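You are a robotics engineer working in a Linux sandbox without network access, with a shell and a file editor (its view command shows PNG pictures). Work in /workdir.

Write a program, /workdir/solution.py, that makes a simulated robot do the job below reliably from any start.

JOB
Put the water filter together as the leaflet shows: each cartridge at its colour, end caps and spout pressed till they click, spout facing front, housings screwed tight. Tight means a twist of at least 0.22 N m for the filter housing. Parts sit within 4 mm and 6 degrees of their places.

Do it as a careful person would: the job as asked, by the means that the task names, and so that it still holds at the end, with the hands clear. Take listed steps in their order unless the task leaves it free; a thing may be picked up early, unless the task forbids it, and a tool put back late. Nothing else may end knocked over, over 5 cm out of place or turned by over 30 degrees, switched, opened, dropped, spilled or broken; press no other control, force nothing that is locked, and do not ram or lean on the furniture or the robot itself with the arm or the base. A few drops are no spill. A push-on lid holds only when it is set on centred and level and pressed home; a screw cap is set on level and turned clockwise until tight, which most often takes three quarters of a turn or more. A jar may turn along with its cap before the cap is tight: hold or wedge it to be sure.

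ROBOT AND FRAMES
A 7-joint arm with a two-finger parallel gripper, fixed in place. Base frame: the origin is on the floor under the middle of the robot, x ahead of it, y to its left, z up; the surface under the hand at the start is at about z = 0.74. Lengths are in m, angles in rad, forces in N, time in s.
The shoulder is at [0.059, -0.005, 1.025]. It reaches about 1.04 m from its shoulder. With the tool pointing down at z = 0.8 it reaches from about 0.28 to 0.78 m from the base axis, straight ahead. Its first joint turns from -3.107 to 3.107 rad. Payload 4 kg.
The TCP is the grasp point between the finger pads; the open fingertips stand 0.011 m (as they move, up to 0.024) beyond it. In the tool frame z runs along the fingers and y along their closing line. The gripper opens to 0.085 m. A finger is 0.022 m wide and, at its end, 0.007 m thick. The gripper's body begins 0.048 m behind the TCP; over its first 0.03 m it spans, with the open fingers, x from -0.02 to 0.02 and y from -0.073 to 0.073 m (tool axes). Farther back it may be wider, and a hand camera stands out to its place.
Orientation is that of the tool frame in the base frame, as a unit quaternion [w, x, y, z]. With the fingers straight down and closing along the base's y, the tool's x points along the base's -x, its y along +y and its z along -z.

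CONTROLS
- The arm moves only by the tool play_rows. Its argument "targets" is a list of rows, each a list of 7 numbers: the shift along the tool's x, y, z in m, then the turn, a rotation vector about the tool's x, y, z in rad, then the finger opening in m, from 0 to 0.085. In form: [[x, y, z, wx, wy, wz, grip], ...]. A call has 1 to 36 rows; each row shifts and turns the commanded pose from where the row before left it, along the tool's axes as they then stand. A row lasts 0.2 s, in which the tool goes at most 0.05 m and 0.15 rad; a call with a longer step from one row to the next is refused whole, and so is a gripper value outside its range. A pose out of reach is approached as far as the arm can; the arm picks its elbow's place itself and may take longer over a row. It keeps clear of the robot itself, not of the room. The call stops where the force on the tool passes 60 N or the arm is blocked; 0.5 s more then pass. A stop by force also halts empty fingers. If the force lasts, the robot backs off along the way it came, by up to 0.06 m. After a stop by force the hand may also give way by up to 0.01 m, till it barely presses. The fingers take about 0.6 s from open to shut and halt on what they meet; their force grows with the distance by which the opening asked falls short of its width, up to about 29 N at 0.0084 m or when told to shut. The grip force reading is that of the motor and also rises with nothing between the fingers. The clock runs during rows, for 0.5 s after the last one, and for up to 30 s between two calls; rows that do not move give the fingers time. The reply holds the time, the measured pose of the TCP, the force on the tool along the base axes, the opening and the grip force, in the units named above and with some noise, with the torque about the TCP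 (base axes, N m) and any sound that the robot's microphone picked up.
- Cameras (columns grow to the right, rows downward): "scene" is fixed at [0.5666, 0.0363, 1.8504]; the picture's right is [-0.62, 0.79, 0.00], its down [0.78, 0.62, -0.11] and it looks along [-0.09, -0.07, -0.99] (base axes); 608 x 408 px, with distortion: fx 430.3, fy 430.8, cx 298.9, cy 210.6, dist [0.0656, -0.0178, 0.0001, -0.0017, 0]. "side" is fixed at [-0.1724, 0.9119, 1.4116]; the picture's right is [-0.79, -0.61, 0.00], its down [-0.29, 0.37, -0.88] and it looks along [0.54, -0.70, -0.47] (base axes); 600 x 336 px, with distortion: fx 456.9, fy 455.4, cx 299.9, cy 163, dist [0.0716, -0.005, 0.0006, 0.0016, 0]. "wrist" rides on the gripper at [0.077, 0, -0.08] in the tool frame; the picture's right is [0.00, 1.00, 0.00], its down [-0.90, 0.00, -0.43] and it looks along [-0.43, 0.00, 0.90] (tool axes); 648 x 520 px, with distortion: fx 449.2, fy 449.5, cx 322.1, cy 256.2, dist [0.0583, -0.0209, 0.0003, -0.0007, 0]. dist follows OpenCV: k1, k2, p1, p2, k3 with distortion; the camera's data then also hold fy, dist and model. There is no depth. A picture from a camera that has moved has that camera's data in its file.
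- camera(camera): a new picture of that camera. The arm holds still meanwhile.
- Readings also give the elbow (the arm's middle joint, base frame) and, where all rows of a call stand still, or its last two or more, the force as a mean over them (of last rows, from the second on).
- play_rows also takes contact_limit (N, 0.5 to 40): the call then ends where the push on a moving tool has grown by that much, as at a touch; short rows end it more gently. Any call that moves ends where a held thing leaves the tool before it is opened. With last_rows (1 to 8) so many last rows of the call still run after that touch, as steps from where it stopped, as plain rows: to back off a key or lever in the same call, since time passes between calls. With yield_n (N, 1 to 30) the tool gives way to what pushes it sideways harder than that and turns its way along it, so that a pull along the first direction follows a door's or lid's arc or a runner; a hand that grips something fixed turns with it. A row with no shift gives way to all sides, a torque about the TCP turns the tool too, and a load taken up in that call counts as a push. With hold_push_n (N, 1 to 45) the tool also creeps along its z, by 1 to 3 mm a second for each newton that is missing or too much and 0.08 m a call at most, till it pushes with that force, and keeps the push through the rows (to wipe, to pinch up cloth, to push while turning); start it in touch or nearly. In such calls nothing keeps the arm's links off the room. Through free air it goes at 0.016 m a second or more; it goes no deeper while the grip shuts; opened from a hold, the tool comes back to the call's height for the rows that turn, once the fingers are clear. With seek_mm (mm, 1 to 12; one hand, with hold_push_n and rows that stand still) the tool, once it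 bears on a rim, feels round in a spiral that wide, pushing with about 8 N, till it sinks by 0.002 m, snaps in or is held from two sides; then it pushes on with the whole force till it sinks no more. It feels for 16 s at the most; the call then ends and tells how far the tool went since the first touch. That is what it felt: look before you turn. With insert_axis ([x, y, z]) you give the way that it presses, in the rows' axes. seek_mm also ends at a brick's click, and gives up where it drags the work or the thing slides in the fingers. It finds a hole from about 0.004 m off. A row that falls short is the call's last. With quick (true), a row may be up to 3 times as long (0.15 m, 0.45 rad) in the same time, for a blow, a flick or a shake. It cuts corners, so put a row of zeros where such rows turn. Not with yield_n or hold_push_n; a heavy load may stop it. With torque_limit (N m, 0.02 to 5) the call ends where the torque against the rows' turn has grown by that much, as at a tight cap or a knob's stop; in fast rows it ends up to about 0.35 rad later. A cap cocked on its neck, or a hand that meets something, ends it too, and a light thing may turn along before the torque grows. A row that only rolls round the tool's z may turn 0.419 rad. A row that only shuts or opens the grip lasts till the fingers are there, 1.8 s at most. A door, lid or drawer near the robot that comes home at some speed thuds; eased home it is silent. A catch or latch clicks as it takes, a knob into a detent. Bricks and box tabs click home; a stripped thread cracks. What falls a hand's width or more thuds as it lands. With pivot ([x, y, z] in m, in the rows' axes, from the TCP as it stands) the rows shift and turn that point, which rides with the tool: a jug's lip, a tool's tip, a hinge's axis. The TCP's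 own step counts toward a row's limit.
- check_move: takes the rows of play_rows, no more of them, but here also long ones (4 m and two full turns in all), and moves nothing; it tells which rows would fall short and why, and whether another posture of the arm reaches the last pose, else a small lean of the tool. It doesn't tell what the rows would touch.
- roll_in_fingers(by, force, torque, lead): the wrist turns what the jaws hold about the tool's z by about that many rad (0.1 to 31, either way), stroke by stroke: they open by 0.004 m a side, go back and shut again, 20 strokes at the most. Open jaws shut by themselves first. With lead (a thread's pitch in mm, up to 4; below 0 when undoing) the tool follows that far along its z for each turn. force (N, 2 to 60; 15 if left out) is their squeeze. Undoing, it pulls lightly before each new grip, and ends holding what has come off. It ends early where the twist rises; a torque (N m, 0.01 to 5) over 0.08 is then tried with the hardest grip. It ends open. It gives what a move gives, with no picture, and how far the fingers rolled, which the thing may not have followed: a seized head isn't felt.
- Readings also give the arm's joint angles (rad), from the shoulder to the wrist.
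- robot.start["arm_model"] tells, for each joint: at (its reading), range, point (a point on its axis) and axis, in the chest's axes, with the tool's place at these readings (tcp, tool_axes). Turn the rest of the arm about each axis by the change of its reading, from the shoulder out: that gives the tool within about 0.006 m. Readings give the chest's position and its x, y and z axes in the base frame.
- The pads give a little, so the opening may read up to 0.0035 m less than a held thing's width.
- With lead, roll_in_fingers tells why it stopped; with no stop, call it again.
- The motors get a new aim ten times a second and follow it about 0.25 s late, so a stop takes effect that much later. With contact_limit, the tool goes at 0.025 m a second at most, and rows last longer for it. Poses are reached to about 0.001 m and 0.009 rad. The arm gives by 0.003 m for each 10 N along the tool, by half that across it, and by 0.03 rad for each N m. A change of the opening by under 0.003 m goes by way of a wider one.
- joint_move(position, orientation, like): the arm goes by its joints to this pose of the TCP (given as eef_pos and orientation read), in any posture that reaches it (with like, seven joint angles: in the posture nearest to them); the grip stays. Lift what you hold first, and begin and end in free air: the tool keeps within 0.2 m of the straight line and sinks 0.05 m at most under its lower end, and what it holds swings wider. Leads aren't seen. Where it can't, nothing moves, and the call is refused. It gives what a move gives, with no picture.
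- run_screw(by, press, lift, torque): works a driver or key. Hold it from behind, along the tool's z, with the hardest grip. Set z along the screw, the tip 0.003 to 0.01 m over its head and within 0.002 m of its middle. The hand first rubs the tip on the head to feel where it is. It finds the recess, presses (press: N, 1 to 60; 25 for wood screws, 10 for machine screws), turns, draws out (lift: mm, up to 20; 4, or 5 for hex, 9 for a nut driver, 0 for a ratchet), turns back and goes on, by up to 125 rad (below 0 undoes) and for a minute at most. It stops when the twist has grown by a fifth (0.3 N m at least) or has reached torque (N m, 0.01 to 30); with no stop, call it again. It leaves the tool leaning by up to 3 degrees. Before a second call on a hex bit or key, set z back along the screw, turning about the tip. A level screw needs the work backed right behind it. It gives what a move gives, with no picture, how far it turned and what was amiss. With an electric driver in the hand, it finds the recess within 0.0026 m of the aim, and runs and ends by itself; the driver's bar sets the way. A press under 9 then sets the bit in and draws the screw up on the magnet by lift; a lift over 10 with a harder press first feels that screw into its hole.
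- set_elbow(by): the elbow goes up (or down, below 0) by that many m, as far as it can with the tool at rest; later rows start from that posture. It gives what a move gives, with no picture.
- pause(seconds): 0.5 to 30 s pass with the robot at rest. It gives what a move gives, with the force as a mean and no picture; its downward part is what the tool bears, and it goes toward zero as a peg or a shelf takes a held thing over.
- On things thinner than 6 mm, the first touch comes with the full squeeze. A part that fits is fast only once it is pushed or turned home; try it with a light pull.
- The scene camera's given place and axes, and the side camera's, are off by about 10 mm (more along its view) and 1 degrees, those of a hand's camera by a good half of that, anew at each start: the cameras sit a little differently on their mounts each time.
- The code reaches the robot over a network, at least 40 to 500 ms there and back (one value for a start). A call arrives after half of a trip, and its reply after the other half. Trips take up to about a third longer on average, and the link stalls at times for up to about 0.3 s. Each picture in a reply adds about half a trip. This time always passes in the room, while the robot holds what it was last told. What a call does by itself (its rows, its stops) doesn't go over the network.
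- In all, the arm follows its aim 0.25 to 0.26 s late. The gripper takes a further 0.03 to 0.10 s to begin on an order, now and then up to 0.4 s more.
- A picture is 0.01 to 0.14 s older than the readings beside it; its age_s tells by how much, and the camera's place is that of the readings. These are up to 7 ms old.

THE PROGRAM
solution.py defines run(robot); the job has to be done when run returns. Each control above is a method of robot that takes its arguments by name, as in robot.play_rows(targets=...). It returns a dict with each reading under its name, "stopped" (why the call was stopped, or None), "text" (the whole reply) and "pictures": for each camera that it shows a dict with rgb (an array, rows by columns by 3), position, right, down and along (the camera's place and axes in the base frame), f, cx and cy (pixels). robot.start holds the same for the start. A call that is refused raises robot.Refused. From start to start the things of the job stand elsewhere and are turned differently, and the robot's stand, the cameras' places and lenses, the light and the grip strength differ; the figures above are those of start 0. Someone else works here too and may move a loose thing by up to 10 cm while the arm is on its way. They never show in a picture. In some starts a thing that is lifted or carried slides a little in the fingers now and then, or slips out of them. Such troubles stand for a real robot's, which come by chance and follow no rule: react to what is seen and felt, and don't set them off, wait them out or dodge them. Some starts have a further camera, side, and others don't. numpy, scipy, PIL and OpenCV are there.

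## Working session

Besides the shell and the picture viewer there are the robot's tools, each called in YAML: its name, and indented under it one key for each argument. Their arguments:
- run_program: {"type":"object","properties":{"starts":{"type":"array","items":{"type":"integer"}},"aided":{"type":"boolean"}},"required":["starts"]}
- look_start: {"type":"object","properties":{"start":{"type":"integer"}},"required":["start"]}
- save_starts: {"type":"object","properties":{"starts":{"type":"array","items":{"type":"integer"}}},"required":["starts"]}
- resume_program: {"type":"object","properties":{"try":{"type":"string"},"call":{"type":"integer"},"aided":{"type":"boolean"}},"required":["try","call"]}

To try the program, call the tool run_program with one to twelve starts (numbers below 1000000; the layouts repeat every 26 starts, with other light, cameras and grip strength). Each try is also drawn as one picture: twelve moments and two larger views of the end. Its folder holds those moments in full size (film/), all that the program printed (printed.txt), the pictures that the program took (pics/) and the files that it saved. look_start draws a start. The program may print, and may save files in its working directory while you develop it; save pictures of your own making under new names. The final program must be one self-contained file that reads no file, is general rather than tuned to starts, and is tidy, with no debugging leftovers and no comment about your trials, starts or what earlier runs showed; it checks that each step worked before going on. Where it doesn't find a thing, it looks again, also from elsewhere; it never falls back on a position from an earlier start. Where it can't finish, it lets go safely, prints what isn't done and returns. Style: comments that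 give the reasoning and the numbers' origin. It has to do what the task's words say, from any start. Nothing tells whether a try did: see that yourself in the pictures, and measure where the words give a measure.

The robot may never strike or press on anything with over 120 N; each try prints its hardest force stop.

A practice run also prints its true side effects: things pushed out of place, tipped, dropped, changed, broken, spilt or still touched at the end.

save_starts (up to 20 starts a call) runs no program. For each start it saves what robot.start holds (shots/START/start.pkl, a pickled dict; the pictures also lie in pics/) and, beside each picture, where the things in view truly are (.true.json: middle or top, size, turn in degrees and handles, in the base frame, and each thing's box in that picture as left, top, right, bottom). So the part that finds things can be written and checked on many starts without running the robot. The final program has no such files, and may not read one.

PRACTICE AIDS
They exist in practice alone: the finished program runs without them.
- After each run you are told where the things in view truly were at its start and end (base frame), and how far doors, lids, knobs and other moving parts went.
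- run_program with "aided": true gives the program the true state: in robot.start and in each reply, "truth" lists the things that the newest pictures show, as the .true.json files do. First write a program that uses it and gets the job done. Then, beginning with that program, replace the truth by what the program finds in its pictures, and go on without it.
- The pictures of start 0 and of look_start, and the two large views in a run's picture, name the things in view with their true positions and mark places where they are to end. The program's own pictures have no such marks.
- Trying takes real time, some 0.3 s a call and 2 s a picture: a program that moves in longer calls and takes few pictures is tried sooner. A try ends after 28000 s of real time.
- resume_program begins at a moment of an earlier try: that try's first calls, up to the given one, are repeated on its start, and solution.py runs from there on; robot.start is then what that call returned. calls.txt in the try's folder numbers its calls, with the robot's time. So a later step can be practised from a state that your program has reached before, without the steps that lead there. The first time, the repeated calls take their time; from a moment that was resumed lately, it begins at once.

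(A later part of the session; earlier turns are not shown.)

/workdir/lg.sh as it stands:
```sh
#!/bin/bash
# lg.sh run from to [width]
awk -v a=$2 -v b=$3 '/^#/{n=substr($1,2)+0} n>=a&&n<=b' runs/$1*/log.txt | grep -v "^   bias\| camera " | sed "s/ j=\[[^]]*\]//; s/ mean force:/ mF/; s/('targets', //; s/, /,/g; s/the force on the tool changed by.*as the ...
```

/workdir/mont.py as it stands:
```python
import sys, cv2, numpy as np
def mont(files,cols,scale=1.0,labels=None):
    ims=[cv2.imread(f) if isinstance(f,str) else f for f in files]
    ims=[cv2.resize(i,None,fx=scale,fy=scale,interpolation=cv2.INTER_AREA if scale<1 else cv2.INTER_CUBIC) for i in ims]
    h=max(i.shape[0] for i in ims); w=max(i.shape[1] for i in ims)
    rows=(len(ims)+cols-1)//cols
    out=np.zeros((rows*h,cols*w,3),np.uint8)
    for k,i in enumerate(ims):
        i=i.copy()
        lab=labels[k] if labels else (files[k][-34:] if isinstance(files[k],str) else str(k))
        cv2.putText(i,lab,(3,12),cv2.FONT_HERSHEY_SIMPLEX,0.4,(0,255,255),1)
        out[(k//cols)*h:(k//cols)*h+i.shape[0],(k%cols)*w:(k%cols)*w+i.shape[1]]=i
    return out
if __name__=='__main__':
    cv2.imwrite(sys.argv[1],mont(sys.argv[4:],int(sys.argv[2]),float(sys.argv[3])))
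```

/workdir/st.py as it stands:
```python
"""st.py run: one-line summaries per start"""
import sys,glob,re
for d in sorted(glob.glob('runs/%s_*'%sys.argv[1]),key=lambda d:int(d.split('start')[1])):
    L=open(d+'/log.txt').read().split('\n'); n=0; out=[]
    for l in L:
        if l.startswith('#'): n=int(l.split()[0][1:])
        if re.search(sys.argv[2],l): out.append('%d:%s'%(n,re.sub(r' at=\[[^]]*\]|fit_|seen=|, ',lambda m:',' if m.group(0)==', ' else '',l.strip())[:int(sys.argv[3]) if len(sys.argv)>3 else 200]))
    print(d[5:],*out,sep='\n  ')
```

```bash
cd /workdir; grep -n "checkpoint\|>>>" runs/022_start15/log.txt | tail -14; ./lg.sh 022_start15 490 545 260
```

```text
1031:>>> done: housing at the green label
1032:=== checkpoint housing at the green label call 432
1619:>>> spout: the spout did not go in
1666:=== checkpoint look round call 740
1688:=== checkpoint looked round call 749
1712:>>> spout: the fingers closed to 0 mm on the spout
1719:=== checkpoint look round call 762
1865:=== checkpoint looked round call 833
1866:>>> spout: the hand can't get at the spout
1873:=== checkpoint look round call 836
2023:=== checkpoint looked round call 909
2024:>>> spout: the hand can't get at the spout
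2025:=== checkpoint spout call 909
2034:>>> NOT done: spout

#490 1061.0  move<sound_spout<line_up 3 p=[608.2,337.7,919.1] F=[-0.1,0.3,0.1] M=[0.0,0.03,-0.01] w=8.7/28  OFF [1.0,0.1,-0.7]
#491 1061.7  hold_still<look<look 1 p=[608.1,337.8,919.6] F=[0.0,-0.5,-0.9] M=[-0.02,0.0,-0.02] w=8.7/29 mF [0.26,0.08,-0.64] OFF [0.7,0.2,-0.1]
   swing_of_spout None (0.7s)
#493 1064.3  move<travel<line_up 5 p=[608.2,336.4,994.5] F=[-0.5,-0.2,-1.6] M=[-0.03,0.0,-0.01] w=8.7/29  OFF [0.8,-1.2,-0.2]
#494 1065.6  move<travel<line_up 4 p=[571.8,277.2,995.0] F=[-0.1,-0.4,-1.3] M=[-0.03,-0.01,-0.02] w=8.7/28  OFF [-0.5,-0.1,0.3]
#495 1066.7  move<travel<line_up 2 p=[571.9,278.0,988.5] F=[-0.6,1.1,-0.7] M=[-0.02,-0.02,0.0] w=8.7/28  OFF [-0.4,0.7,-0.3]
#496 1067.5  hold_still<look<look 1 p=[572.1,278.0,988.8] F=[1.0,0.4,-0.6] M=[-0.01,0.02,0.0] w=8.7/28 mF [-0.02,-0.11,-0.97] OFF [-0.2,0.5,0.0]
   check_hold spout False held=[-16.2,0.0,151.7] L0.5 (0.0s)
   fit 115 fit_base<check_base grey q=0.97 seen=0.79 at=[548.2,124.9,767.8] d=[-0.3,0.5,0.0] r=[0.0,0.0,-0.23] 
#498 1070.4  feel<lower<press_home [11),('contact_limit',4)] p=[572.6,278.1,958.0] F=[-0.7,-0.3,-0.5] M=[-0.02,0.03,-0.03] w=8.7/29  OFF [0.3,1.0,0.3]
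#499 1071.8  feel<lower<press_home [9),('contact_limit',4)] p=[573.2,277.6,953.1] F=[0.9,-0.6,0.6] M=[-0.06,-0.02,-0.04] w=8.7/28 stopped in row 4: TOUCH OFF [0.9,0.5,0.0]
#500 1073.0  move<lower<press_home 3 p=[572.5,277.7,961.2] F=[0.0,0.6,-1.3] M=[-0.01,0.01,-0.01] w=8.7/29  OFF [0.2,0.6,-0.5]
#501 1074.0  feel<lower<press_home [2),('contact_limit',4)] p=[572.5,277.6,956.9] F=[0.3,0.3,-0.6] M=[0.01,0.04,-0.02] w=8.7/29  OFF [0.5,0.5,-0.8]
#502 1075.2  feel<lower<press_home [9),('contact_limit',4)] p=[572.9,277.5,953.1] F=[-0.3,0.3,0.6] M=[0.01,-0.01,-0.03] w=8.7/28 stopped in row 3: TOUCH OFF [0.9,0.4,0.0]
#503 1076.4  move<lower<press_home 3 p=[571.6,276.7,962.1] F=[0.5,1.1,-0.8] M=[-0.02,0.01,-0.02] w=8.7/29  OFF [-0.4,-0.4,0.4]
#504 1077.3  feel<lower<press_home [2),('contact_limit',4)] p=[571.7,276.7,957.9] F=[-0.7,-0.6,-0.7] M=[0.03,-0.01,0.01] w=8.7/29  OFF [-0.0,-0.4,0.2]
#505 1078.8  feel<lower<press_home [9),('contact_limit',4)] p=[571.0,276.6,953.4] F=[0.1,0.1,0.6] M=[-0.01,-0.03,0.01] w=8.7/29 stopped in row 5: TOUCH OFF [-0.7,-0.5,-0.0]
#506 1080.0  move<lower<press_home 3 p=[571.6,277.4,961.5] F=[0.2,-0.3,-1.3] M=[0.03,-0.01,-0.01] w=8.7/29  OFF [-0.1,0.3,-0.4]
#507 1080.9  feel<lower<press_home [2),('contact_limit',4)] p=[571.5,277.1,956.7] F=[0.7,0.2,0.1] M=[-0.01,-0.04,0.0] w=8.7/28  OFF [0.4,-0.0,-1.0]
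#508 1082.2  feel<lower<press_home [9),('contact_limit',4)] p=[571.5,277.4,953.4] F=[-0.3,-0.2,-0.8] M=[0.02,-0.02,0.01] w=8.7/29 stopped in row 4: TOUCH OFF [0.4,0.3,-0.0]
#509 1083.5  move<lower<press_home 3 p=[571.9,277.0,962.3] F=[-0.1,-0.1,-0.7] M=[0.02,0.0,0.01] w=8.7/29  OFF [0.8,-0.1,0.6]
#510 1084.5  feel<lower<press_home [2),('contact_limit',4)] p=[570.6,278.1,958.5] F=[0.9,-0.7,-1.0] M=[0.0,-0.01,0.0] w=8.7/28  OFF [-0.5,0.4,0.8]
#511 1085.9  feel<lower<press_home [9),('contact_limit',4)] p=[571.0,278.2,953.4] F=[0.4,0.3,-0.4] M=[0.01,0.01,0.02] w=8.7/29 stopped in row 4: TOUCH OFF [-0.1,0.5,-0.0]
#512 1087.1  move<lower<press_home 3 p=[570.8,278.1,962.0] F=[1.1,-0.5,-0.6] M=[0.02,-0.02,0.01] w=8.7/29  OFF [-0.3,0.4,0.4]
#513 1088.0  feel<lower<press_home [2),('contact_limit',4)] p=[570.9,277.9,957.8] F=[0.0,0.2,-1.2] M=[0.03,0.0,-0.01] w=8.7/29  OFF [-0.5,0.2,0.1]
#514 1089.3  feel<lower<press_home [9),('contact_limit',4)] p=[571.3,278.0,953.0] F=[0.6,1.1,0.3] M=[0.0,-0.02,-0.03] w=8.7/29 stopped in row 4: TOUCH OFF [-0.1,0.3,-0.1]
#515 1090.5  move<lower<press_home 3 p=[571.7,277.3,962.0] F=[-0.4,0.1,-0.3] M=[0.0,-0.03,-0.02] w=8.7/29  OFF [0.3,-0.4,0.3]
#516 1091.4  feel<lower<press_home [2),('contact_limit',4)] p=[574.0,276.3,956.7] F=[-0.3,-0.3,-1.1] M=[-0.01,-0.04,0.01] w=8.7/29  OFF [0.2,0.2,-1.0]
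#517 1092.8  feel<lower<press_home [9),('contact_limit',4)] p=[574.8,276.5,953.0] F=[0.2,-0.3,-0.1] M=[0.01,0.01,-0.01] w=8.7/29 stopped in row 4: TOUCH OFF [1.0,0.4,-0.1]
#518 1094.0  move<lower<press_home 3 p=[574.1,277.3,962.8] F=[0.2,0.0,-0.3] M=[-0.01,-0.01,-0.01] w=8.7/29  OFF [0.3,1.2,1.0]
#519 1094.9  feel<lower<press_home [2),('contact_limit',4)] p=[572.7,275.9,957.8] F=[0.5,-0.2,-0.1] M=[0.01,-0.01,0.01] w=8.7/29  OFF [-0.8,-0.2,0.1]
#520 1096.3  feel<lower<press_home [9),('contact_limit',4)] p=[574.0,275.7,952.8] F=[-0.5,-0.4,0.1] M=[-0.06,-0.01,-0.03] w=8.7/29 stopped in row 4: TOUCH OFF [0.5,-0.4,-0.1]
#521 1097.5  move<lower<press_home 3 p=[572.7,276.4,962.5] F=[0.9,-0.2,-0.2] M=[0.01,0.01,-0.02] w=8.7/28  OFF [-0.8,0.3,0.7]
#522 1098.4  feel<lower<press_home [2),('contact_limit',4)] p=[572.3,277.8,957.7] F=[0.0,0.4,-1.3] M=[0.0,-0.03,0.0] w=8.7/29  OFF [0.5,-0.2,0.0]
#523 1099.9  feel<lower<press_home [9),('contact_limit',4)] p=[572.9,277.7,952.8] F=[-0.3,0.5,0.6] M=[0.03,-0.03,0.02] w=8.7/28 stopped in row 4: TOUCH OFF [1.1,-0.3,-0.1]
#524 1101.0  move<lower<press_home 3 p=[572.0,278.9,960.8] F=[-0.4,0.0,-1.3] M=[0.02,-0.03,-0.03] w=8.7/29  OFF [0.2,0.9,-1.0]
#525 1102.1  feel<lower<press_home [2),('contact_limit',4)] p=[569.4,277.9,957.6] F=[-0.8,1.3,-0.4] M=[-0.05,-0.09,-0.01] w=8.7/28  OFF [-0.8,1.0,-0.1]
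#526 1103.5  feel<lower<press_home [9),('contact_limit',4)] p=[569.8,277.1,952.7] F=[-0.4,-0.4,-0.8] M=[-0.04,0.04,0.0] w=8.7/29 stopped in row 4: TOUCH OFF [-0.4,0.2,0.0]
#527 1104.7  move<lower<press_home 3 p=[569.6,277.5,961.4] F=[-0.7,0.2,0.1] M=[-0.06,0.01,-0.03] w=8.7/29  OFF [-0.6,0.6,-0.2]
#528 1105.7  feel<lower<press_home [2),('contact_limit',4)] p=[571.9,278.1,956.6] F=[-0.6,-0.3,-1.2] M=[0.0,-0.02,0.0] w=8.7/29  OFF [0.1,0.1,-1.1]
#529 1107.1  feel<lower<press_home [9),('contact_limit',4)] p=[572.2,277.7,952.4] F=[-0.1,-0.2,0.5] M=[-0.03,-0.03,0.02] w=8.7/28 stopped in row 4: TOUCH OFF [0.4,-0.3,-0.1]
#530 1108.2  move<lower<press_home 3 p=[571.7,277.9,962.0] F=[-0.3,-0.3,0.0] M=[0.0,-0.01,-0.02] w=8.7/29  OFF [-0.1,-0.1,0.3]
#531 1109.2  feel<lower<press_home [2),('contact_limit',4)] p=[573.3,276.3,956.6] F=[0.8,-0.7,-0.7] M=[-0.01,0.03,-0.01] w=8.7/29  OFF [0.2,0.5,-1.1]
#532 1110.6  feel<lower<press_home [9),('contact_limit',4)] p=[574.1,275.6,952.2] F=[-0.1,0.7,0.5] M=[0.04,0.02,0.0] w=8.7/29 stopped in row 4: TOUCH OFF [1.0,-0.2,-0.1]
#533 1111.8  move<lower<press_home 3 p=[573.0,275.9,962.7] F=[0.0,0.7,-0.6] M=[0.02,0.0,-0.01] w=8.7/29  OFF [-0.1,0.1,0.9]
#534 1112.7  feel<lower<press_home [2),('contact_limit',4)] p=[571.2,276.1,958.6] F=[-0.6,0.6,-0.2] M=[0.01,0.02,0.01] w=8.7/29  OFF [0.4,-0.4,0.9]
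#535 1114.2  feel<lower<press_home [9),('contact_limit',4)] p=[571.9,276.6,951.5] F=[-0.2,0.5,-0.9] M=[0.01,0.03,-0.01] w=8.7/29 stopped in row 5: TOUCH OFF [1.1,0.1,-0.0]
#536 1115.4  move<lower<press_home 3 p=[571.6,276.3,962.4] F=[-0.3,0.2,-1.3] M=[0.0,0.0,-0.02] w=8.7/29  OFF [0.8,-0.2,0.7]
#537 1116.5  feel<lower<press_home [3),('contact_limit',4)] p=[576.0,277.5,958.0] F=[0.4,-0.6,-1.1] M=[-0.03,0.0,0.0] w=8.7/29  OFF [0.7,-0.0,0.3]
#538 1118.0  feel<lower<press_home [9),('contact_limit',4)] p=[575.2,278.0,951.7] F=[-0.6,0.4,-0.6] M=[0.0,0.04,-0.01] w=8.7/29 stopped in row 5: TOUCH OFF [-0.1,0.5,-0.0]
#539 1119.2  move<lower<press_home 3 p=[575.6,277.8,962.5] F=[-0.2,-1.2,-0.3] M=[0.02,-0.01,0.0] w=8.7/29  OFF [0.3,0.3,0.8]
#540 1120.1  feel<lower<press_home [2),('contact_limit',4)] p=[572.1,275.4,958.3] F=[-0.2,0.0,-0.7] M=[0.03,-0.03,0.0] w=8.7/28  OFF [-0.4,-0.1,0.6]
#541 1122.8  feel<lower<press_home [9),('contact_limit',4)] p=[573.0,276.5,935.6] F=[-0.1,0.2,-0.2] M=[-0.01,-0.01,0.04] w=8.7/29 stopped in row 9: TOUCH OFF [0.5,1.0,0.1]
#542 1124.4  feel<clicked<lower [3),('contact_limit',8)] p=[572.7,275.4,935.2] F=[-0.3,0.0,0.3] M=[0.0,-0.01,0.02] w=8.7/29 stopped in row 3: TOUCH OFF [0.2,-0.1,0.0]
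#543 1125.6  feel<clicked<lower [3),('contact_limit',15)] p=[573.8,275.3,934.8] F=[1.9,-0.1,9.6] M=[-0.02,0.03,0.04] w=8.7/29  OFF [1.3,-0.2,7.6]
#544 1127.2  move<lower<press_home 5 p=[572.3,275.3,954.0] F=[0.6,0.3,-0.4] M=[0.01,-0.01,-0.02] w=8.7/29  OFF [-0.2,-0.2,0.8]
#545 1128.1  feel<lower<press_home [2),('contact_limit',4)] p=[570.8,276.0,957.2] F=[1.0,0.5,0.0] M=[0.0,0.01,0.04] w=8.7/29  OFF [0.3,-0.3,-0.5]
```

```bash
cd /workdir && ./lg.sh 022_start15 433 490 230 | grep -v "^   fit\|hold_still<look"; ./lg.sh 022_start15 545 762 200 | grep -v "move<lower\|\[[123]),('contact_limit',4)" | awk '{print substr($0,1,200)}' | sed "s/feel<lower<press_home//; s/('contact_limit'//; s/stopped in row//" | head -90
```

```text
#433 976.0  move<travel<take 3 p=[551.9,211.6,968.2] F=[0.3,1.0,-0.1] M=[-0.01,0.0,0.02] w=29.7/0  OFF [0.3,0.8,0.8]
#434 981.1  move<travel<take 23 p=[621.4,-280.6,968.0] F=[0.1,-0.3,0.5] M=[-0.03,-0.01,0.02] w=29.7/0  OFF [1.4,0.2,0.6]
#437 983.0  move<travel<take 2 p=[620.0,-282.0,960.0] F=[-0.1,-0.9,-0.4] M=[0.03,-0.03,0.01] w=29.7/0  OFF [0.5,-0.2,0.3]
#438 984.0  move<travel<take 2 p=[618.9,-281.1,944.5] F=[-0.7,1.2,0.4] M=[0.02,-0.01,-0.02] w=29.7/0  OFF [-0.6,0.7,-0.2]
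#441 987.8  feel<take<pick [12),('contact_limit',4)] p=[617.6,-281.6,910.3] F=[0.0,0.5,-0.3] M=[0.01,-0.01,0.03] w=29.7/0  OFF [0.1,0.0,-0.6]
#442 988.8  hold_still<set_fingers<grasp 1 p=[617.8,-281.3,910.4] F=[-0.2,0.2,0.5] M=[-0.03,-0.02,-0.01] w=13.6/0 mF [-0.12,-0.27,-0.27] OFF [0.3,0.3,-0.5]
#443 989.7  hold_still<set_fingers<grasp 1 p=[617.8,-281.3,910.4] F=[0.0,-0.4,0.0] M=[-0.06,-0.02,0.02] w=9.2/28 mF [-0.06,0.02,-0.22] OFF [0.3,0.3,-0.5]
#446 992.1  move<pick<bring 5 p=[617.5,-279.9,932.1] F=[-0.2,0.0,0.3] M=[0.01,-0.02,-0.02] w=9.2/29  OFF [-0.0,1.7,1.2]
#447 993.5  move<travel<sound_spout 3 p=[616.9,-280.7,977.6] F=[-0.3,0.1,-0.3] M=[0.01,-0.01,-0.04] w=9.2/29  OFF [-0.6,0.6,1.5]
#448 1001.3  move<travel<sound_spout 36 p=[617.4,352.1,975.8] F=[0.0,-0.2,-1.1] M=[0.0,0.04,-0.02] w=9.2/29 
#449 1002.1  move<travel<sound_spout 1 p=[616.6,352.5,976.8] F=[0.7,0.8,-0.6] M=[0.02,0.0,-0.02] w=9.2/29  OFF [-1.0,0.0,0.7]
#450 1003.2  move<travel<sound_spout 3 p=[618.1,351.8,935.7] F=[0.0,-1.0,-0.1] M=[0.0,-0.02,0.0] w=9.2/29  OFF [0.5,-0.7,0.3]
   swing_of_spout -0.5 deg (0.2s)
#453 1007.4  feel<sound_spout<line_up [15),('contact_limit',2.5)] p=[617.0,352.2,904.1] F=[-0.3,-0.1,0.4] M=[0.02,-0.03,-0.03] w=9.2/29 stopped in row 12: TOUCH OFF [-0.1,-0.4,-0.1]
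#454 1008.6  move<sound_spout<line_up 3 p=[617.1,352.7,914.0] F=[0.1,0.5,-0.3] M=[-0.01,0.0,0.06] w=9.2/29  OFF [-0.0,0.1,-0.2]
   swing_of_spout -0.3 deg (0.2s)
#457 1011.4  move<travel<line_up 5 p=[616.7,352.9,989.6] F=[0.0,0.2,-0.5] M=[-0.02,0.0,0.01] w=9.2/29  OFF [-0.4,0.3,0.4]
#458 1013.2  move<travel<line_up 6 p=[567.0,266.4,989.8] F=[-0.3,-0.2,-1.1] M=[0.03,-0.01,0.02] w=9.2/29  OFF [0.0,0.4,0.6]
#459 1014.1  move<travel<line_up 2 p=[567.5,266.6,983.9] F=[0.3,1.0,-1.0] M=[0.01,0.02,0.01] w=9.2/29  OFF [0.5,0.6,0.8]
   check_hold spout False held=[28.3,0.0,144.0] L0.5 (0.0s)
#462 1017.8  feel<lower<rest_spout [11),('contact_limit',3)] p=[566.1,266.8,952.2] F=[0.2,-0.6,-0.4] M=[-0.03,0.01,0.0] w=9.2/29  OFF [-0.6,0.6,0.3]
#463 1019.1  feel<lower<rest_spout [6),('contact_limit',3)] p=[565.7,267.0,948.1] F=[0.4,0.4,0.2] M=[0.0,0.01,0.04] w=9.2/29 stopped in row 4: TOUCH OFF [-1.0,0.8,-0.1]
#464 1020.3  move<lower<rest_spout 3 p=[566.0,267.1,956.4] F=[0.0,0.5,-1.0] M=[0.0,0.0,0.0] w=9.2/28  OFF [-0.7,0.9,0.2]
#465 1021.3  feel<lower<rest_spout [2),('contact_limit',3)] p=[566.6,265.9,952.0] F=[-1.2,0.3,-0.7] M=[-0.01,0.01,0.04] w=9.2/29  OFF [-0.3,-0.0,0.1]
#466 1023.0  feel<lower<rest_spout [6),('contact_limit',3)] p=[567.2,265.3,934.8] F=[-0.1,-0.1,-0.2] M=[-0.01,-0.02,0.03] w=9.2/29  OFF [0.3,-0.6,-1.1]
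#467 1024.0  hold_still<set_fingers<let_go 1 p=[567.1,265.5,934.9] F=[0.2,-0.6,0.7] M=[0.0,0.01,-0.01] w=19.5/0 mF [-0.13,0.06,-0.3] OFF [0.2,-0.4,-1.0]
#468 1025.3  move<let_go<rest_spout 4 p=[565.3,267.1,965.3] F=[1.0,0.1,-0.2] M=[-0.03,0.01,0.01] w=19.5/0  OFF [0.0,-0.7,-0.3]
   choose_grip spout loose [571.0,262.1,854.0] L4 grip=[17.0,0.0,147.8] tilt=0 w=9 (0.9s)
#469 1027.3  move<travel<take 2 p=[564.9,267.2,981.2] F=[-0.4,-0.2,0.2] M=[0.0,-0.01,0.03] w=28.5/0  OFF [-0.4,-0.4,0.7]
#470 1035.1  move<travel<take 36 p=[575.0,258.4,981.1] F=[0.6,-0.3,-0.3] M=[-0.01,0.03,-0.01] w=28.5/0 
#471 1038.3  move<travel<take 13 p=[577.3,256.7,980.3] F=[0.4,-0.6,0.1] M=[0.0,0.01,-0.03] w=28.5/0  OFF [0.4,0.5,-0.2]
#474 1040.2  move<travel<take 2 p=[575.7,256.7,979.9] F=[-0.1,0.3,-0.4] M=[-0.01,-0.03,-0.02] w=28.5/0  OFF [0.1,0.6,-0.1]
#475 1041.2  move<travel<take 2 p=[575.1,255.7,964.0] F=[-0.5,-0.3,-1.0] M=[0.01,0.01,0.0] w=28.5/0  OFF [-0.5,-0.4,-1.0]
#478 1045.0  feel<take<pick [12),('contact_limit',4)] p=[573.5,257.8,930.3] F=[-0.5,0.2,-0.7] M=[-0.02,-0.02,0.01] w=28.5/0  OFF [-0.5,-0.0,-1.2]
#479 1046.0  hold_still<set_fingers<grasp 1 p=[573.3,257.8,931.3] F=[0.7,0.6,0.0] M=[0.0,0.03,0.0] w=13.8/0 mF [-0.05,0.0,-0.4] OFF [-0.7,-0.0,-0.2]
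#480 1047.0  hold_still<set_fingers<grasp 1 p=[573.3,257.8,931.3] F=[0.4,-0.3,-0.5] M=[-0.03,0.0,0.04] w=8.7/28 mF [-0.3,-0.04,-0.05] OFF [-0.7,-0.0,-0.2]
#483 1049.6  move<pick<bring 5 p=[573.9,257.7,951.5] F=[0.4,-0.6,1.6] M=[-0.12,0.0,0.03] w=8.7/29  OFF [-0.1,-0.1,-0.0]
#484 1051.0  move<travel<sound_spout 3 p=[573.7,257.1,995.2] F=[-0.2,-0.1,-1.0] M=[-0.02,-0.01,0.01] w=8.7/29  OFF [-0.3,-0.7,-0.1]
#485 1054.2  move<travel<sound_spout 13 p=[608.1,337.0,995.3] F=[-0.2,-0.6,-0.8] M=[-0.02,-0.01,0.01] w=8.7/29  OFF [0.5,-0.3,0.0]
#486 1055.6  move<travel<sound_spout 4 p=[605.5,337.7,934.8] F=[0.2,-0.4,-0.2] M=[-0.01,0.0,-0.01] w=8.7/29  OFF [-2.1,0.4,-0.5]
   swing_of_spout None (0.7s)
#489 1059.8  feel<sound_spout<line_up [15),('contact_limit',2.5)] p=[606.7,337.1,909.8] F=[0.5,-0.3,0.8] M=[-0.04,0.03,0.0] w=8.7/28 stopped in row 10: TOUCH OFF [-0.5,-0.5,-0.0]
#490 1061.0  move<sound_spout<line_up 3 p=[608.2,337.7,919.1] F=[-0.1,0.3,0.1] M=[0.0,0.03,-0.01] w=8.7/28  OFF [1.0,0.1,-0.7]

#546 1130.7   [9),,4)] p=[570.4,276.1,933.9] F=[0.7,-0.1,-0.5] M=[-0.04,0.04,0.02] w=8.7/29  9: TOUCH OFF [-0.1,-0.2,0.1]
#547 1132.1  feel<clicked<lower [3),,8)] p=[571.1,275.9,932.9] F=[-0.6,-0.8,-0.2] M=[0.01,0.04,0.0] w=8.7/29  3: TOUCH OFF [0.6,-0.4,-0.0]
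#548 1133.3  feel<clicked<lower [3),,15)] p=[573.0,276.5,931.9] F=[2.9,-0.6,8.1] M=[0.02,0.05,0.0] w=8.7/29  OFF [2.5,0.2,7.0]
#551 1138.3   [9),,4)] p=[572.2,275.6,931.8] F=[-0.4,1.0,0.3] M=[-0.04,0.01,-0.01] w=8.7/29  OFF [-0.3,0.1,0.1]
#552 1139.7  feel<clicked<lower [3),,8)] p=[573.7,275.6,930.4] F=[0.6,-0.2,-0.6] M=[0.02,0.04,0.01] w=8.7/29  3: TOUCH OFF [1.2,0.1,-0.0]
#553 1140.9  feel<clicked<lower [3),,15)] p=[574.9,275.6,929.7] F=[2.7,0.2,8.6] M=[-0.01,0.05,-0.02] w=8.7/29  OFF [2.4,0.1,7.3]
#556 1146.2   [9),,4)] p=[574.7,277.0,930.8] F=[-0.7,0.0,-0.6] M=[-0.01,-0.02,0.01] w=8.7/29  OFF [-0.9,-0.2,-0.9]
#557 1147.3  feel<clicked<lower [3),,8)] p=[577.2,276.7,928.7] F=[1.9,-0.2,6.2] M=[-0.07,0.05,0.02] w=8.7/29  OFF [1.6,-0.5,5.0]
#558 1148.5  feel<clicked<lower [3),,15)] p=[580.1,277.0,926.9] F=[5.5,-0.2,14.1] M=[0.0,-0.06,0.01] w=9.1/29  OFF [4.5,-0.2,11.2]
#560 1151.8   [5),,4)] p=[567.0,276.9,956.7] F=[-0.9,-0.4,-0.2] M=[-0.01,-0.03,0.01] w=9.1/29  OFF [-1.1,-0.4,-1.0]
#561 1154.2   [9),,4)] p=[568.1,277.5,932.1] F=[0.3,-0.1,-1.1] M=[0.02,-0.01,0.0] w=9.1/29  OFF [-0.0,0.2,0.4]
#562 1155.3  feel<clicked<lower [3),,8)] p=[568.9,277.5,926.1] F=[0.9,0.5,3.1] M=[0.07,0.06,-0.03] w=9.1/29  OFF [0.8,0.2,2.4]
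#563 1156.5  feel<clicked<lower [3),,15)] p=[572.0,277.7,924.1] F=[4.6,0.8,10.9] M=[-0.01,-0.01,0.01] w=9.1/29  OFF [3.9,0.4,8.4]
#565 1160.0   [6),,4)] p=[576.8,276.6,957.2] F=[0.7,0.9,-1.1] M=[-0.02,-0.04,-0.01] w=9.1/29  OFF [-0.0,-0.5,-0.5]
#566 1162.4   [9),,4)] p=[576.4,276.5,930.2] F=[-0.2,0.4,-0.5] M=[-0.04,0.0,0.0] w=9.1/28  OFF [-0.4,-0.6,-1.5]
#567 1163.5  feel<clicked<lower [3),,8)] p=[576.2,276.4,923.2] F=[0.8,0.8,-0.9] M=[0.01,-0.02,0.0] w=9.1/29  OFF [-0.6,-0.7,-0.5]
#568 1164.7  feel<clicked<lower [3),,15)] p=[578.3,275.7,919.4] F=[2.5,0.6,5.4] M=[0.02,0.05,-0.02] w=9.1/29  OFF [1.5,-1.4,3.7]
#570 1168.0   [5),,4)] p=[571.5,276.3,956.7] F=[0.6,0.2,-0.4] M=[0.01,-0.04,-0.03] w=9.1/29  OFF [0.5,0.7,-1.0]
#571 1170.4   [9),,4)] p=[570.7,275.6,930.1] F=[-0.1,0.0,-0.5] M=[-0.02,-0.02,0.01] w=9.1/29  OFF [-0.3,-0.0,-1.6]
#572 1171.5  feel<clicked<lower [3),,8)] p=[570.5,275.1,921.9] F=[0.2,0.1,-1.1] M=[0.0,-0.02,-0.02] w=9.1/28  OFF [-0.5,-0.5,-1.8]
#573 1172.7  feel<clicked<lower [3),,15)] p=[572.6,275.9,917.3] F=[2.1,-0.6,4.7] M=[-0.07,0.04,0.0] w=9.1/29  OFF [1.6,0.3,1.6]
#575 1175.8   [4),,4)] p=[572.3,278.5,956.5] F=[0.3,-0.2,-0.8] M=[0.0,-0.03,-0.04] w=9.1/29  OFF [-0.1,-0.4,-1.2]
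#576 1178.2   [9),,4)] p=[572.5,278.5,930.5] F=[0.7,0.2,-0.3] M=[0.04,-0.02,-0.01] w=9.1/29  OFF [0.1,-0.4,-1.2]
#577 1179.3  feel<clicked<lower [3),,8)] p=[572.8,278.5,922.4] F=[-0.2,-0.6,-0.5] M=[-0.01,0.0,-0.01] w=9.1/28  OFF [0.4,-0.4,-1.3]
#578 1180.5  feel<clicked<lower [3),,15)] p=[572.7,278.5,914.6] F=[-0.7,-0.8,0.3] M=[0.0,0.07,0.0] w=9.1/29  OFF [0.3,-0.4,-1.1]
#580 1183.8   [5),,4)] p=[567.7,277.5,956.8] F=[-0.5,-0.4,-0.4] M=[-0.01,-0.01,0.0] w=9.1/29  OFF [0.8,0.2,-0.9]
#581 1186.3   [9),,4)] p=[567.2,277.6,930.8] F=[0.1,-0.4,0.0] M=[0.0,-0.04,-0.04] w=9.1/29  OFF [0.3,0.3,-0.9]
#582 1187.5  feel<clicked<lower [3),,8)] p=[566.7,277.0,922.8] F=[0.5,-0.2,-0.9] M=[-0.03,-0.03,-0.02] w=9.1/29  OFF [-0.2,-0.3,-0.9]
#583 1188.7  feel<clicked<lower [3),,15)] p=[567.3,277.9,915.5] F=[-0.6,1.1,-0.9] M=[-0.01,0.02,0.0] w=9.1/29  OFF [0.4,0.6,-0.2]
#585 1192.4   [5),,4)] p=[576.6,277.8,957.9] F=[0.0,1.1,-0.6] M=[0.0,-0.02,0.0] w=9.1/29  OFF [0.1,0.4,0.2]
#586 1194.7   [9),,4)] p=[576.5,277.4,930.2] F=[0.3,-0.6,-0.6] M=[0.02,-0.03,-0.03] w=9.1/29  OFF [-0.0,-0.0,-1.5]
#587 1195.9  feel<clicked<lower [3),,8)] p=[577.1,277.1,922.3] F=[-0.8,0.6,-0.4] M=[0.0,-0.02,-0.01] w=9.1/28  OFF [0.6,-0.3,-1.4]
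#588 1197.0  feel<clicked<lower [3),,15)] p=[577.0,276.7,915.4] F=[1.3,-0.2,2.5] M=[-0.02,0.08,-0.01] w=9.1/29  OFF [0.5,-0.7,-0.3]
#590 1200.2   [4),,4)] p=[573.4,278.6,957.1] F=[-0.6,1.5,-0.5] M=[-0.01,-0.02,-0.01] w=9.1/29  OFF [0.4,-0.2,-0.6]
#591 1202.5   [9),,4)] p=[573.9,278.9,930.6] F=[-0.6,0.4,-0.9] M=[0.0,0.02,-0.02] w=9.1/28  OFF [0.9,0.1,-1.1]
#592 1203.7  feel<clicked<lower [3),,8)] p=[573.2,278.3,922.4] F=[1.2,0.4,-0.7] M=[-0.01,-0.05,0.0] w=9.1/29  OFF [0.2,-0.5,-1.3]
#593 1204.9  feel<clicked<lower [3),,15)] p=[573.5,278.2,914.4] F=[0.7,-0.5,0.4] M=[0.0,0.07,0.02] w=9.1/29  OFF [0.5,-0.6,-1.3]
#595 1208.2   [5),,4)] p=[578.2,276.9,956.3] F=[0.5,0.7,-0.9] M=[0.0,-0.05,-0.01] w=9.1/29  OFF [0.2,-0.2,-1.4]
#596 1210.5   [9),,4)] p=[577.5,276.0,929.9] F=[-0.1,0.9,0.0] M=[0.0,0.02,0.0] w=9.1/29  OFF [-0.5,-1.1,-1.8]
#597 1211.7  feel<clicked<lower [3),,8)] p=[578.4,276.8,922.3] F=[-1.1,0.5,0.4] M=[-0.03,-0.05,0.01] w=9.1/28  OFF [0.4,-0.3,-1.4]
#598 1212.8  feel<clicked<lower [3),,15)] p=[578.9,276.9,914.5] F=[0.2,-0.2,1.2] M=[0.03,0.04,0.0] w=9.1/29  OFF [0.9,-0.2,-1.2]
#600 1216.2   [5),,4)] p=[567.3,278.5,956.1] F=[-0.3,-0.6,-0.2] M=[0.01,-0.03,0.01] w=9.1/29  OFF [-0.2,0.6,-1.6]
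#601 1218.5   [9),,4)] p=[567.3,278.8,930.8] F=[-0.7,0.1,-1.3] M=[-0.01,-0.03,0.01] w=9.1/29  OFF [-0.2,0.9,-0.9]
#602 1219.7  feel<clicked<lower [3),,8)] p=[567.6,278.6,922.7] F=[-0.4,1.2,-0.7] M=[0.0,0.0,0.01] w=9.1/29  OFF [0.1,0.7,-1.0]
#603 1220.8  feel<clicked<lower [3),,15)] p=[567.8,279.1,914.0] F=[0.1,0.0,-1.1] M=[0.02,-0.04,0.01] w=9.1/29  OFF [0.3,1.2,-1.7]
#605 1224.4   [6),,4)] p=[577.9,277.7,956.4] F=[-0.5,-0.1,-0.7] M=[0.01,-0.01,-0.02] w=9.1/28  OFF [-0.4,0.7,-1.3]
#606 1226.7   [9),,4)] p=[578.6,277.4,929.3] F=[0.7,0.3,0.0] M=[0.03,0.0,0.01] w=9.1/29  OFF [0.3,0.4,-2.4]
#607 1227.9  feel<clicked<lower [3),,8)] p=[578.1,277.6,921.4] F=[-0.6,0.2,-1.5] M=[-0.01,-0.01,0.02] w=9.1/29  OFF [-0.2,0.6,-2.3]
#608 1229.0  feel<clicked<lower [3),,15)] p=[578.1,277.8,914.7] F=[0.5,-0.5,-1.0] M=[0.01,0.03,-0.04] w=9.1/29  OFF [-0.2,0.8,-1.0]
#610 1232.4   [5),,4)] p=[566.8,277.6,956.7] F=[-0.2,0.1,-0.3] M=[0.0,-0.03,-0.01] w=9.1/29  OFF [-0.7,0.9,-1.0]
#611 1234.7   [9),,4)] p=[567.4,277.3,930.6] F=[0.0,0.2,-0.3] M=[0.03,-0.01,-0.04] w=9.1/29  OFF [-0.1,0.6,-1.1]
#612 1235.9  feel<clicked<lower [3),,8)] p=[566.9,276.2,921.7] F=[-0.3,0.5,-0.9] M=[0.01,-0.01,-0.02] w=9.1/29  OFF [-0.6,-0.5,-2.0]
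#613 1237.0  feel<clicked<lower [3),,15)] p=[567.4,277.3,913.0] F=[0.4,0.0,-0.6] M=[-0.01,0.02,0.01] w=9.1/28  OFF [-0.1,0.6,-2.7]
#615 1240.2   [4),,4)] p=[570.7,276.8,956.5] F=[1.0,0.6,-0.2] M=[-0.03,0.0,0.03] w=9.0/29  OFF [-0.1,-0.3,-1.2]
#616 1242.5   [9),,4)] p=[570.5,277.4,929.9] F=[0.4,-0.2,-0.6] M=[-0.01,0.03,0.0] w=9.0/29  OFF [-0.3,0.3,-1.8]
#617 1243.7  feel<clicked<lower [3),,8)] p=[570.8,277.8,922.2] F=[-0.2,0.0,-0.5] M=[-0.02,0.06,0.04] w=9.0/29  OFF [-0.0,0.7,-1.5]
#618 1244.8  feel<clicked<lower [3),,15)] p=[570.2,278.4,913.5] F=[-0.9,-0.2,-0.5] M=[0.0,0.06,0.02] w=9.0/29  OFF [-0.6,1.3,-2.2]
#620 1248.0   [4),,4)] p=[571.1,279.2,956.3] F=[-0.5,0.1,-0.3] M=[-0.01,0.01,0.0] w=9.0/29  OFF [-1.3,0.0,-1.4]
#621 1250.3   [9),,4)] p=[571.6,279.3,930.2] F=[0.3,-0.1,-0.3] M=[-0.02,-0.02,-0.02] w=9.0/29  OFF [-0.8,0.1,-1.5]
#622 1251.6  feel<clicked<lower [3),,8)] p=[572.3,278.9,921.4] F=[0.6,0.6,-1.5] M=[0.0,0.01,0.04] w=9.0/28  OFF [-0.1,-0.3,-2.3]
#623 1252.8  feel<clicked<lower [3),,15)] p=[572.1,280.1,913.6] F=[0.1,0.6,-1.1] M=[-0.02,0.03,0.02] w=9.0/29  OFF [-0.3,0.9,-2.1]
#625 1255.9   [4),,4)] p=[567.7,278.3,956.5] F=[1.1,-0.8,-0.4] M=[-0.03,0.01,0.0] w=9.0/28  OFF [-1.1,-0.1,-1.2]
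#626 1258.3   [9),,4)] p=[568.2,278.3,930.4] F=[-0.7,-0.3,-1.1] M=[0.05,-0.01,0.0] w=9.0/29  OFF [-0.6,-0.1,-1.3]
#627 1259.4  feel<clicked<lower [3),,8)] p=[569.0,278.9,922.5] F=[-0.2,0.7,-1.2] M=[0.02,0.0,0.01] w=9.0/29  OFF [0.2,0.5,-1.2]
#628 1260.7  feel<clicked<lower [3),,15)] p=[568.9,278.6,914.5] F=[-0.4,-0.1,-0.3] M=[0.01,0.01,-0.02] w=9.0/29  OFF [0.1,0.2,-1.2]
#630 1263.8   [4),,4)] p=[567.8,275.6,956.4] F=[-1.4,-0.4,-0.4] M=[0.0,-0.03,0.02] w=9.0/29  OFF [-0.8,-0.1,-1.3]
#631 1266.1   [9),,4)] p=[568.3,275.7,930.4] F=[-0.6,0.0,-1.1] M=[-0.04,-0.01,0.03] w=9.0/29  OFF [-0.3,-0.0,-1.3]
#632 1267.3  feel<clicked<lower [3),,8)] p=[568.3,275.6,921.9] F=[0.7,-0.3,0.0] M=[0.01,-0.02,-0.02] w=9.0/29  OFF [-0.3,-0.1,-1.8]
#633 1268.5  feel<clicked<lower [3),,15)] p=[568.0,275.1,914.8] F=[0.5,0.7,-0.8] M=[0.0,-0.03,0.0] w=9.0/28  OFF [-0.6,-0.6,-0.9]
#635 1271.8   [5),,4)] p=[577.5,277.8,955.4] F=[0.2,0.3,-1.1] M=[-0.02,-0.02,-0.03] w=9.0/29  OFF [0.4,0.1,-2.3]
#636 1274.1   [9),,4)] p=[576.8,277.2,930.1] F=[-0.2,0.6,-1.0] M=[-0.01,-0.04,-0.03] w=9.0/29  OFF [-0.3,-0.5,-1.6]
#637 1275.3  feel<clicked<lower [3),,8)] p=[576.6,276.9,922.1] F=[0.3,-0.2,0.9] M=[-0.01,-0.02,0.0] w=9.0/29  OFF [-0.5,-0.8,-1.6]
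#638 1276.4  feel<clicked<lower [3),,15)] p=[578.4,277.7,918.5] F=[3.3,-0.9,4.7] M=[0.01,0.0,-0.01] w=9.0/28  OFF [1.3,-0.0,2.8]
#640 1279.5   [4),,4)] p=[572.8,279.4,956.8] F=[0.3,-0.4,-0.2] M=[-0.02,-0.02,-0.01] w=9.0/28  OFF [0.1,0.3,-0.9]
#641 1281.9   [9),,4)] p=[572.7,279.8,929.2] F=[0.0,-1.5,-1.3] M=[-0.01,-0.04,0.0] w=9.0/29  OFF [-0.0,0.7,-2.5]
#642 1283.0  feel<clicked<lower [3),,8)] p=[572.9,278.5,921.3] F=[0.2,0.0,-1.0] M=[-0.03,-0.04,0.05] w=9.0/29  OFF [0.2,-0.6,-2.4]
#643 1284.2  feel<clicked<lower [3),,15)] p=[573.9,278.4,916.7] F=[2.0,0.6,2.4] M=[0.0,0.06,0.0] w=9.0/29  OFF [1.2,-0.7,1.0]
#645 1287.5   [5),,4)] p=[580.2,276.3,955.4] F=[0.0,0.7,-1.4] M=[0.0,-0.01,0.02] w=9.0/30  OFF [0.1,-0.4,-2.3]
#646 1289.9   [9),,4)] p=[579.5,276.5,929.5] F=[0.8,0.0,-1.1] M=[0.01,-0.03,0.01] w=9.0/28  OFF [-0.6,-0.2,-2.2]
#647 1291.0  feel<clicked<lower [3),,8)] p=[579.8,276.7,922.5] F=[0.4,-0.1,-0.5] M=[0.0,-0.01,0.0] w=9.0/28  OFF [-0.3,0.0,-1.2]
#648 1292.2  feel<clicked<lower [3),,15)] p=[580.8,276.4,916.5] F=[1.3,-0.5,2.6] M=[0.0,0.06,0.01] w=9.0/28  OFF [0.7,-0.3,0.8]
#650 1295.9   [7),,4)] p=[564.5,278.0,956.3] F=[-0.2,0.1,-0.8] M=[0.05,-0.02,0.01] w=9.0/29  OFF [-0.0,0.5,-1.4]
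#651 1298.3   [9),,4)] p=[563.0,277.8,929.1] F=[-0.8,-0.1,0.5] M=[0.04,0.0,-0.01] w=9.0/29  OFF [-1.5,0.3,-2.6]
#652 1299.4  feel<clicked<lower [3),,8)] p=[564.7,277.3,921.5] F=[-0.3,0.5,-0.2] M=[0.06,0.01,0.0] w=9.0/28  OFF [0.2,-0.2,-2.2]
#653 1300.6  feel<clicked<lower [3),,15)] p=[563.7,277.6,913.3] F=[-0.5,-0.2,-2.1] M=[0.0,-0.04,0.0] w=9.0/29  OFF [-0.8,0.1,-2.4]
#655 1303.7   [4),,4)] p=[564.7,278.3,956.3] F=[0.1,0.5,-1.2] M=[0.01,0.01,0.0] w=9.0/29  OFF [0.2,0.8,-1.4]
#656 1306.1   [9),,4)] p=[564.2,277.6,929.3] F=[-0.1,0.6,-0.3] M=[0.0,0.04,0.01] w=9.0/29  OFF [-0.3,0.1,-2.4]
#657 1307.2  feel<clicked<lower [3),,8)] p=[564.8,277.8,921.1] F=[0.7,-0.6,-0.7] M=[-0.01,-0.04,0.04] w=9.0/29  OFF [0.3,0.3,-2.6]
#658 1308.4  feel<clicked<lower [3),,15)] p=[564.6,278.0,913.3] F=[1.1,-0.1,-0.1] M=[-0.02,0.02,-0.03] w=9.0/28  OFF [0.1,0.5,-2.4]
```

```bash
cd /workdir && python3 st.py 022 'swing_of|choose_grip spout|check_hold spout' 130; for s in 1 5 11 19; do echo $s $(grep -c "feel<lower<press_home\|feel<lower<rest" runs/022_start$s/log.txt); done; python3 st.py 022 'check_hold.* True' 110
```

```text
022_start1
  366:choose_grip spout loose [716.0,-332.3,832.8] L2 grip=[18.8,-0.0,147.6] tilt=15 w=9 (0.1s)
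  385:swing_of_spout -0.2 deg (0.3s)
  390:check_hold spout False held=[-20.6,0.0,147.6] L0.5 (0.0s)
022_start5
  488:choose_grip spout loose [619.0,-419.4,832.6] L2 grip=[20.9,0.0,146.6] tilt=35 w=9 (0.5s)
  511:swing_of_spout None (0.5s)
  515:swing_of_spout None (0.7s)
  520:check_hold spout False held=[68.8,0.0,133.8] L0.4 (0.0s)
022_start11
  366:choose_grip spout loose [668.2,-428.2,832.5] L2 grip=[18.8,-0.0,147.6] tilt=15 w=9 (0.2s)
  385:swing_of_spout -0.4 deg (0.3s)
  390:check_hold spout False held=[-20.1,0.0,147.2] L0.3 (0.0s)
022_start15
  432:choose_grip spout loose [619.6,-281.0,832.9] L2 grip=[16.4,0.0,147.8] tilt=5 w=9 (0.6s)
  452:swing_of_spout -0.5 deg (0.2s)
  456:swing_of_spout -0.3 deg (0.2s)
  461:check_hold spout False held=[28.3,0.0,144.0] L0.5 (0.0s)
  468:choose_grip spout loose [571.0,262.1,854.0] L4 grip=[17.0,0.0,147.8] tilt=0 w=9 (0.9s)
  488:swing_of_spout None (0.7s)
  492:swing_of_spout None (0.7s)
  497:check_hold spout False held=[-16.2,0.0,151.7] L0.5 (0.0s)
  724:swing_of_spout None (0.4s)
  728:swing_of_spout None (0.6s)
  733:check_hold spout False held=[-16.2,0.0,151.7] L0.5 (0.0s)
  749:choose_grip spout loose [578.4,277.8,854.0] L4 grip=[17.0,0.0,147.8] tilt=0 w=9 (0.4s)
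022_start19
  533:choose_grip spout loose [659.0,-434.4,832.7] L2 grip=[18.8,-0.0,147.6] tilt=15 w=9 (0.3s)
  553:swing_of_spout -0.3 deg (0.3s)
  559:check_hold spout False held=[-21.2,-0.0,148.0] L0.5 (0.0s)
1 8
5 8
11 8
19 8
022_start1
  309:check_hold housing True held=[-0.6,0.1,113.3] L0.3 (1.3s)
022_start5
  353:check_hold end cap True held=[-3.9,-0.1,30.4] L0.4 (0.6s)
  433:check_hold housing True held=[-0.2,-0.0,120.4] L0.3 (1.3s)
022_start11
  256:check_hold end cap True held=[-0.9,-0.1,25.8] L0.3 (0.6s)
  345:check_hold housing True held=[0.3,0.0,113.3] L0.4 (0.8s)
022_start15
  152:check_hold black cartridge True held=[-45.2,-0.1,82.6] L0.3 (0.8s)
  313:check_hold housing True held=[-10.4,-0.1,111.1] L0.3 (1.4s)
  333:check_hold housing True held=[-10.5,-0.1,113.2] L0.4 (0.8s)
  353:check_hold housing True held=[-11.1,-0.1,118.1] L0.5 (0.8s)
022_start19
  62:check_hold gasket True held=[1.7,0.0,11.9] L9.3 (0.5s)
  159:check_hold gasket True held=[1.8,0.0,12.8] L10.1 (0.4s)
  281:check_hold gasket True held=[-0.6,-0.1,22.1] L2.5 (0.4s)
  328:check_hold black cartridge True held=[-35.1,0.0,66.8] L0.4 (0.7s)
  424:check_hold end cap True held=[0.2,0.0,26.0] L0.4 (0.4s)
```

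```bash
cd /workdir && python3 ov.py 022_start15 p445 p452 p456 p477 p482 p488
```

```text
(no output)
```

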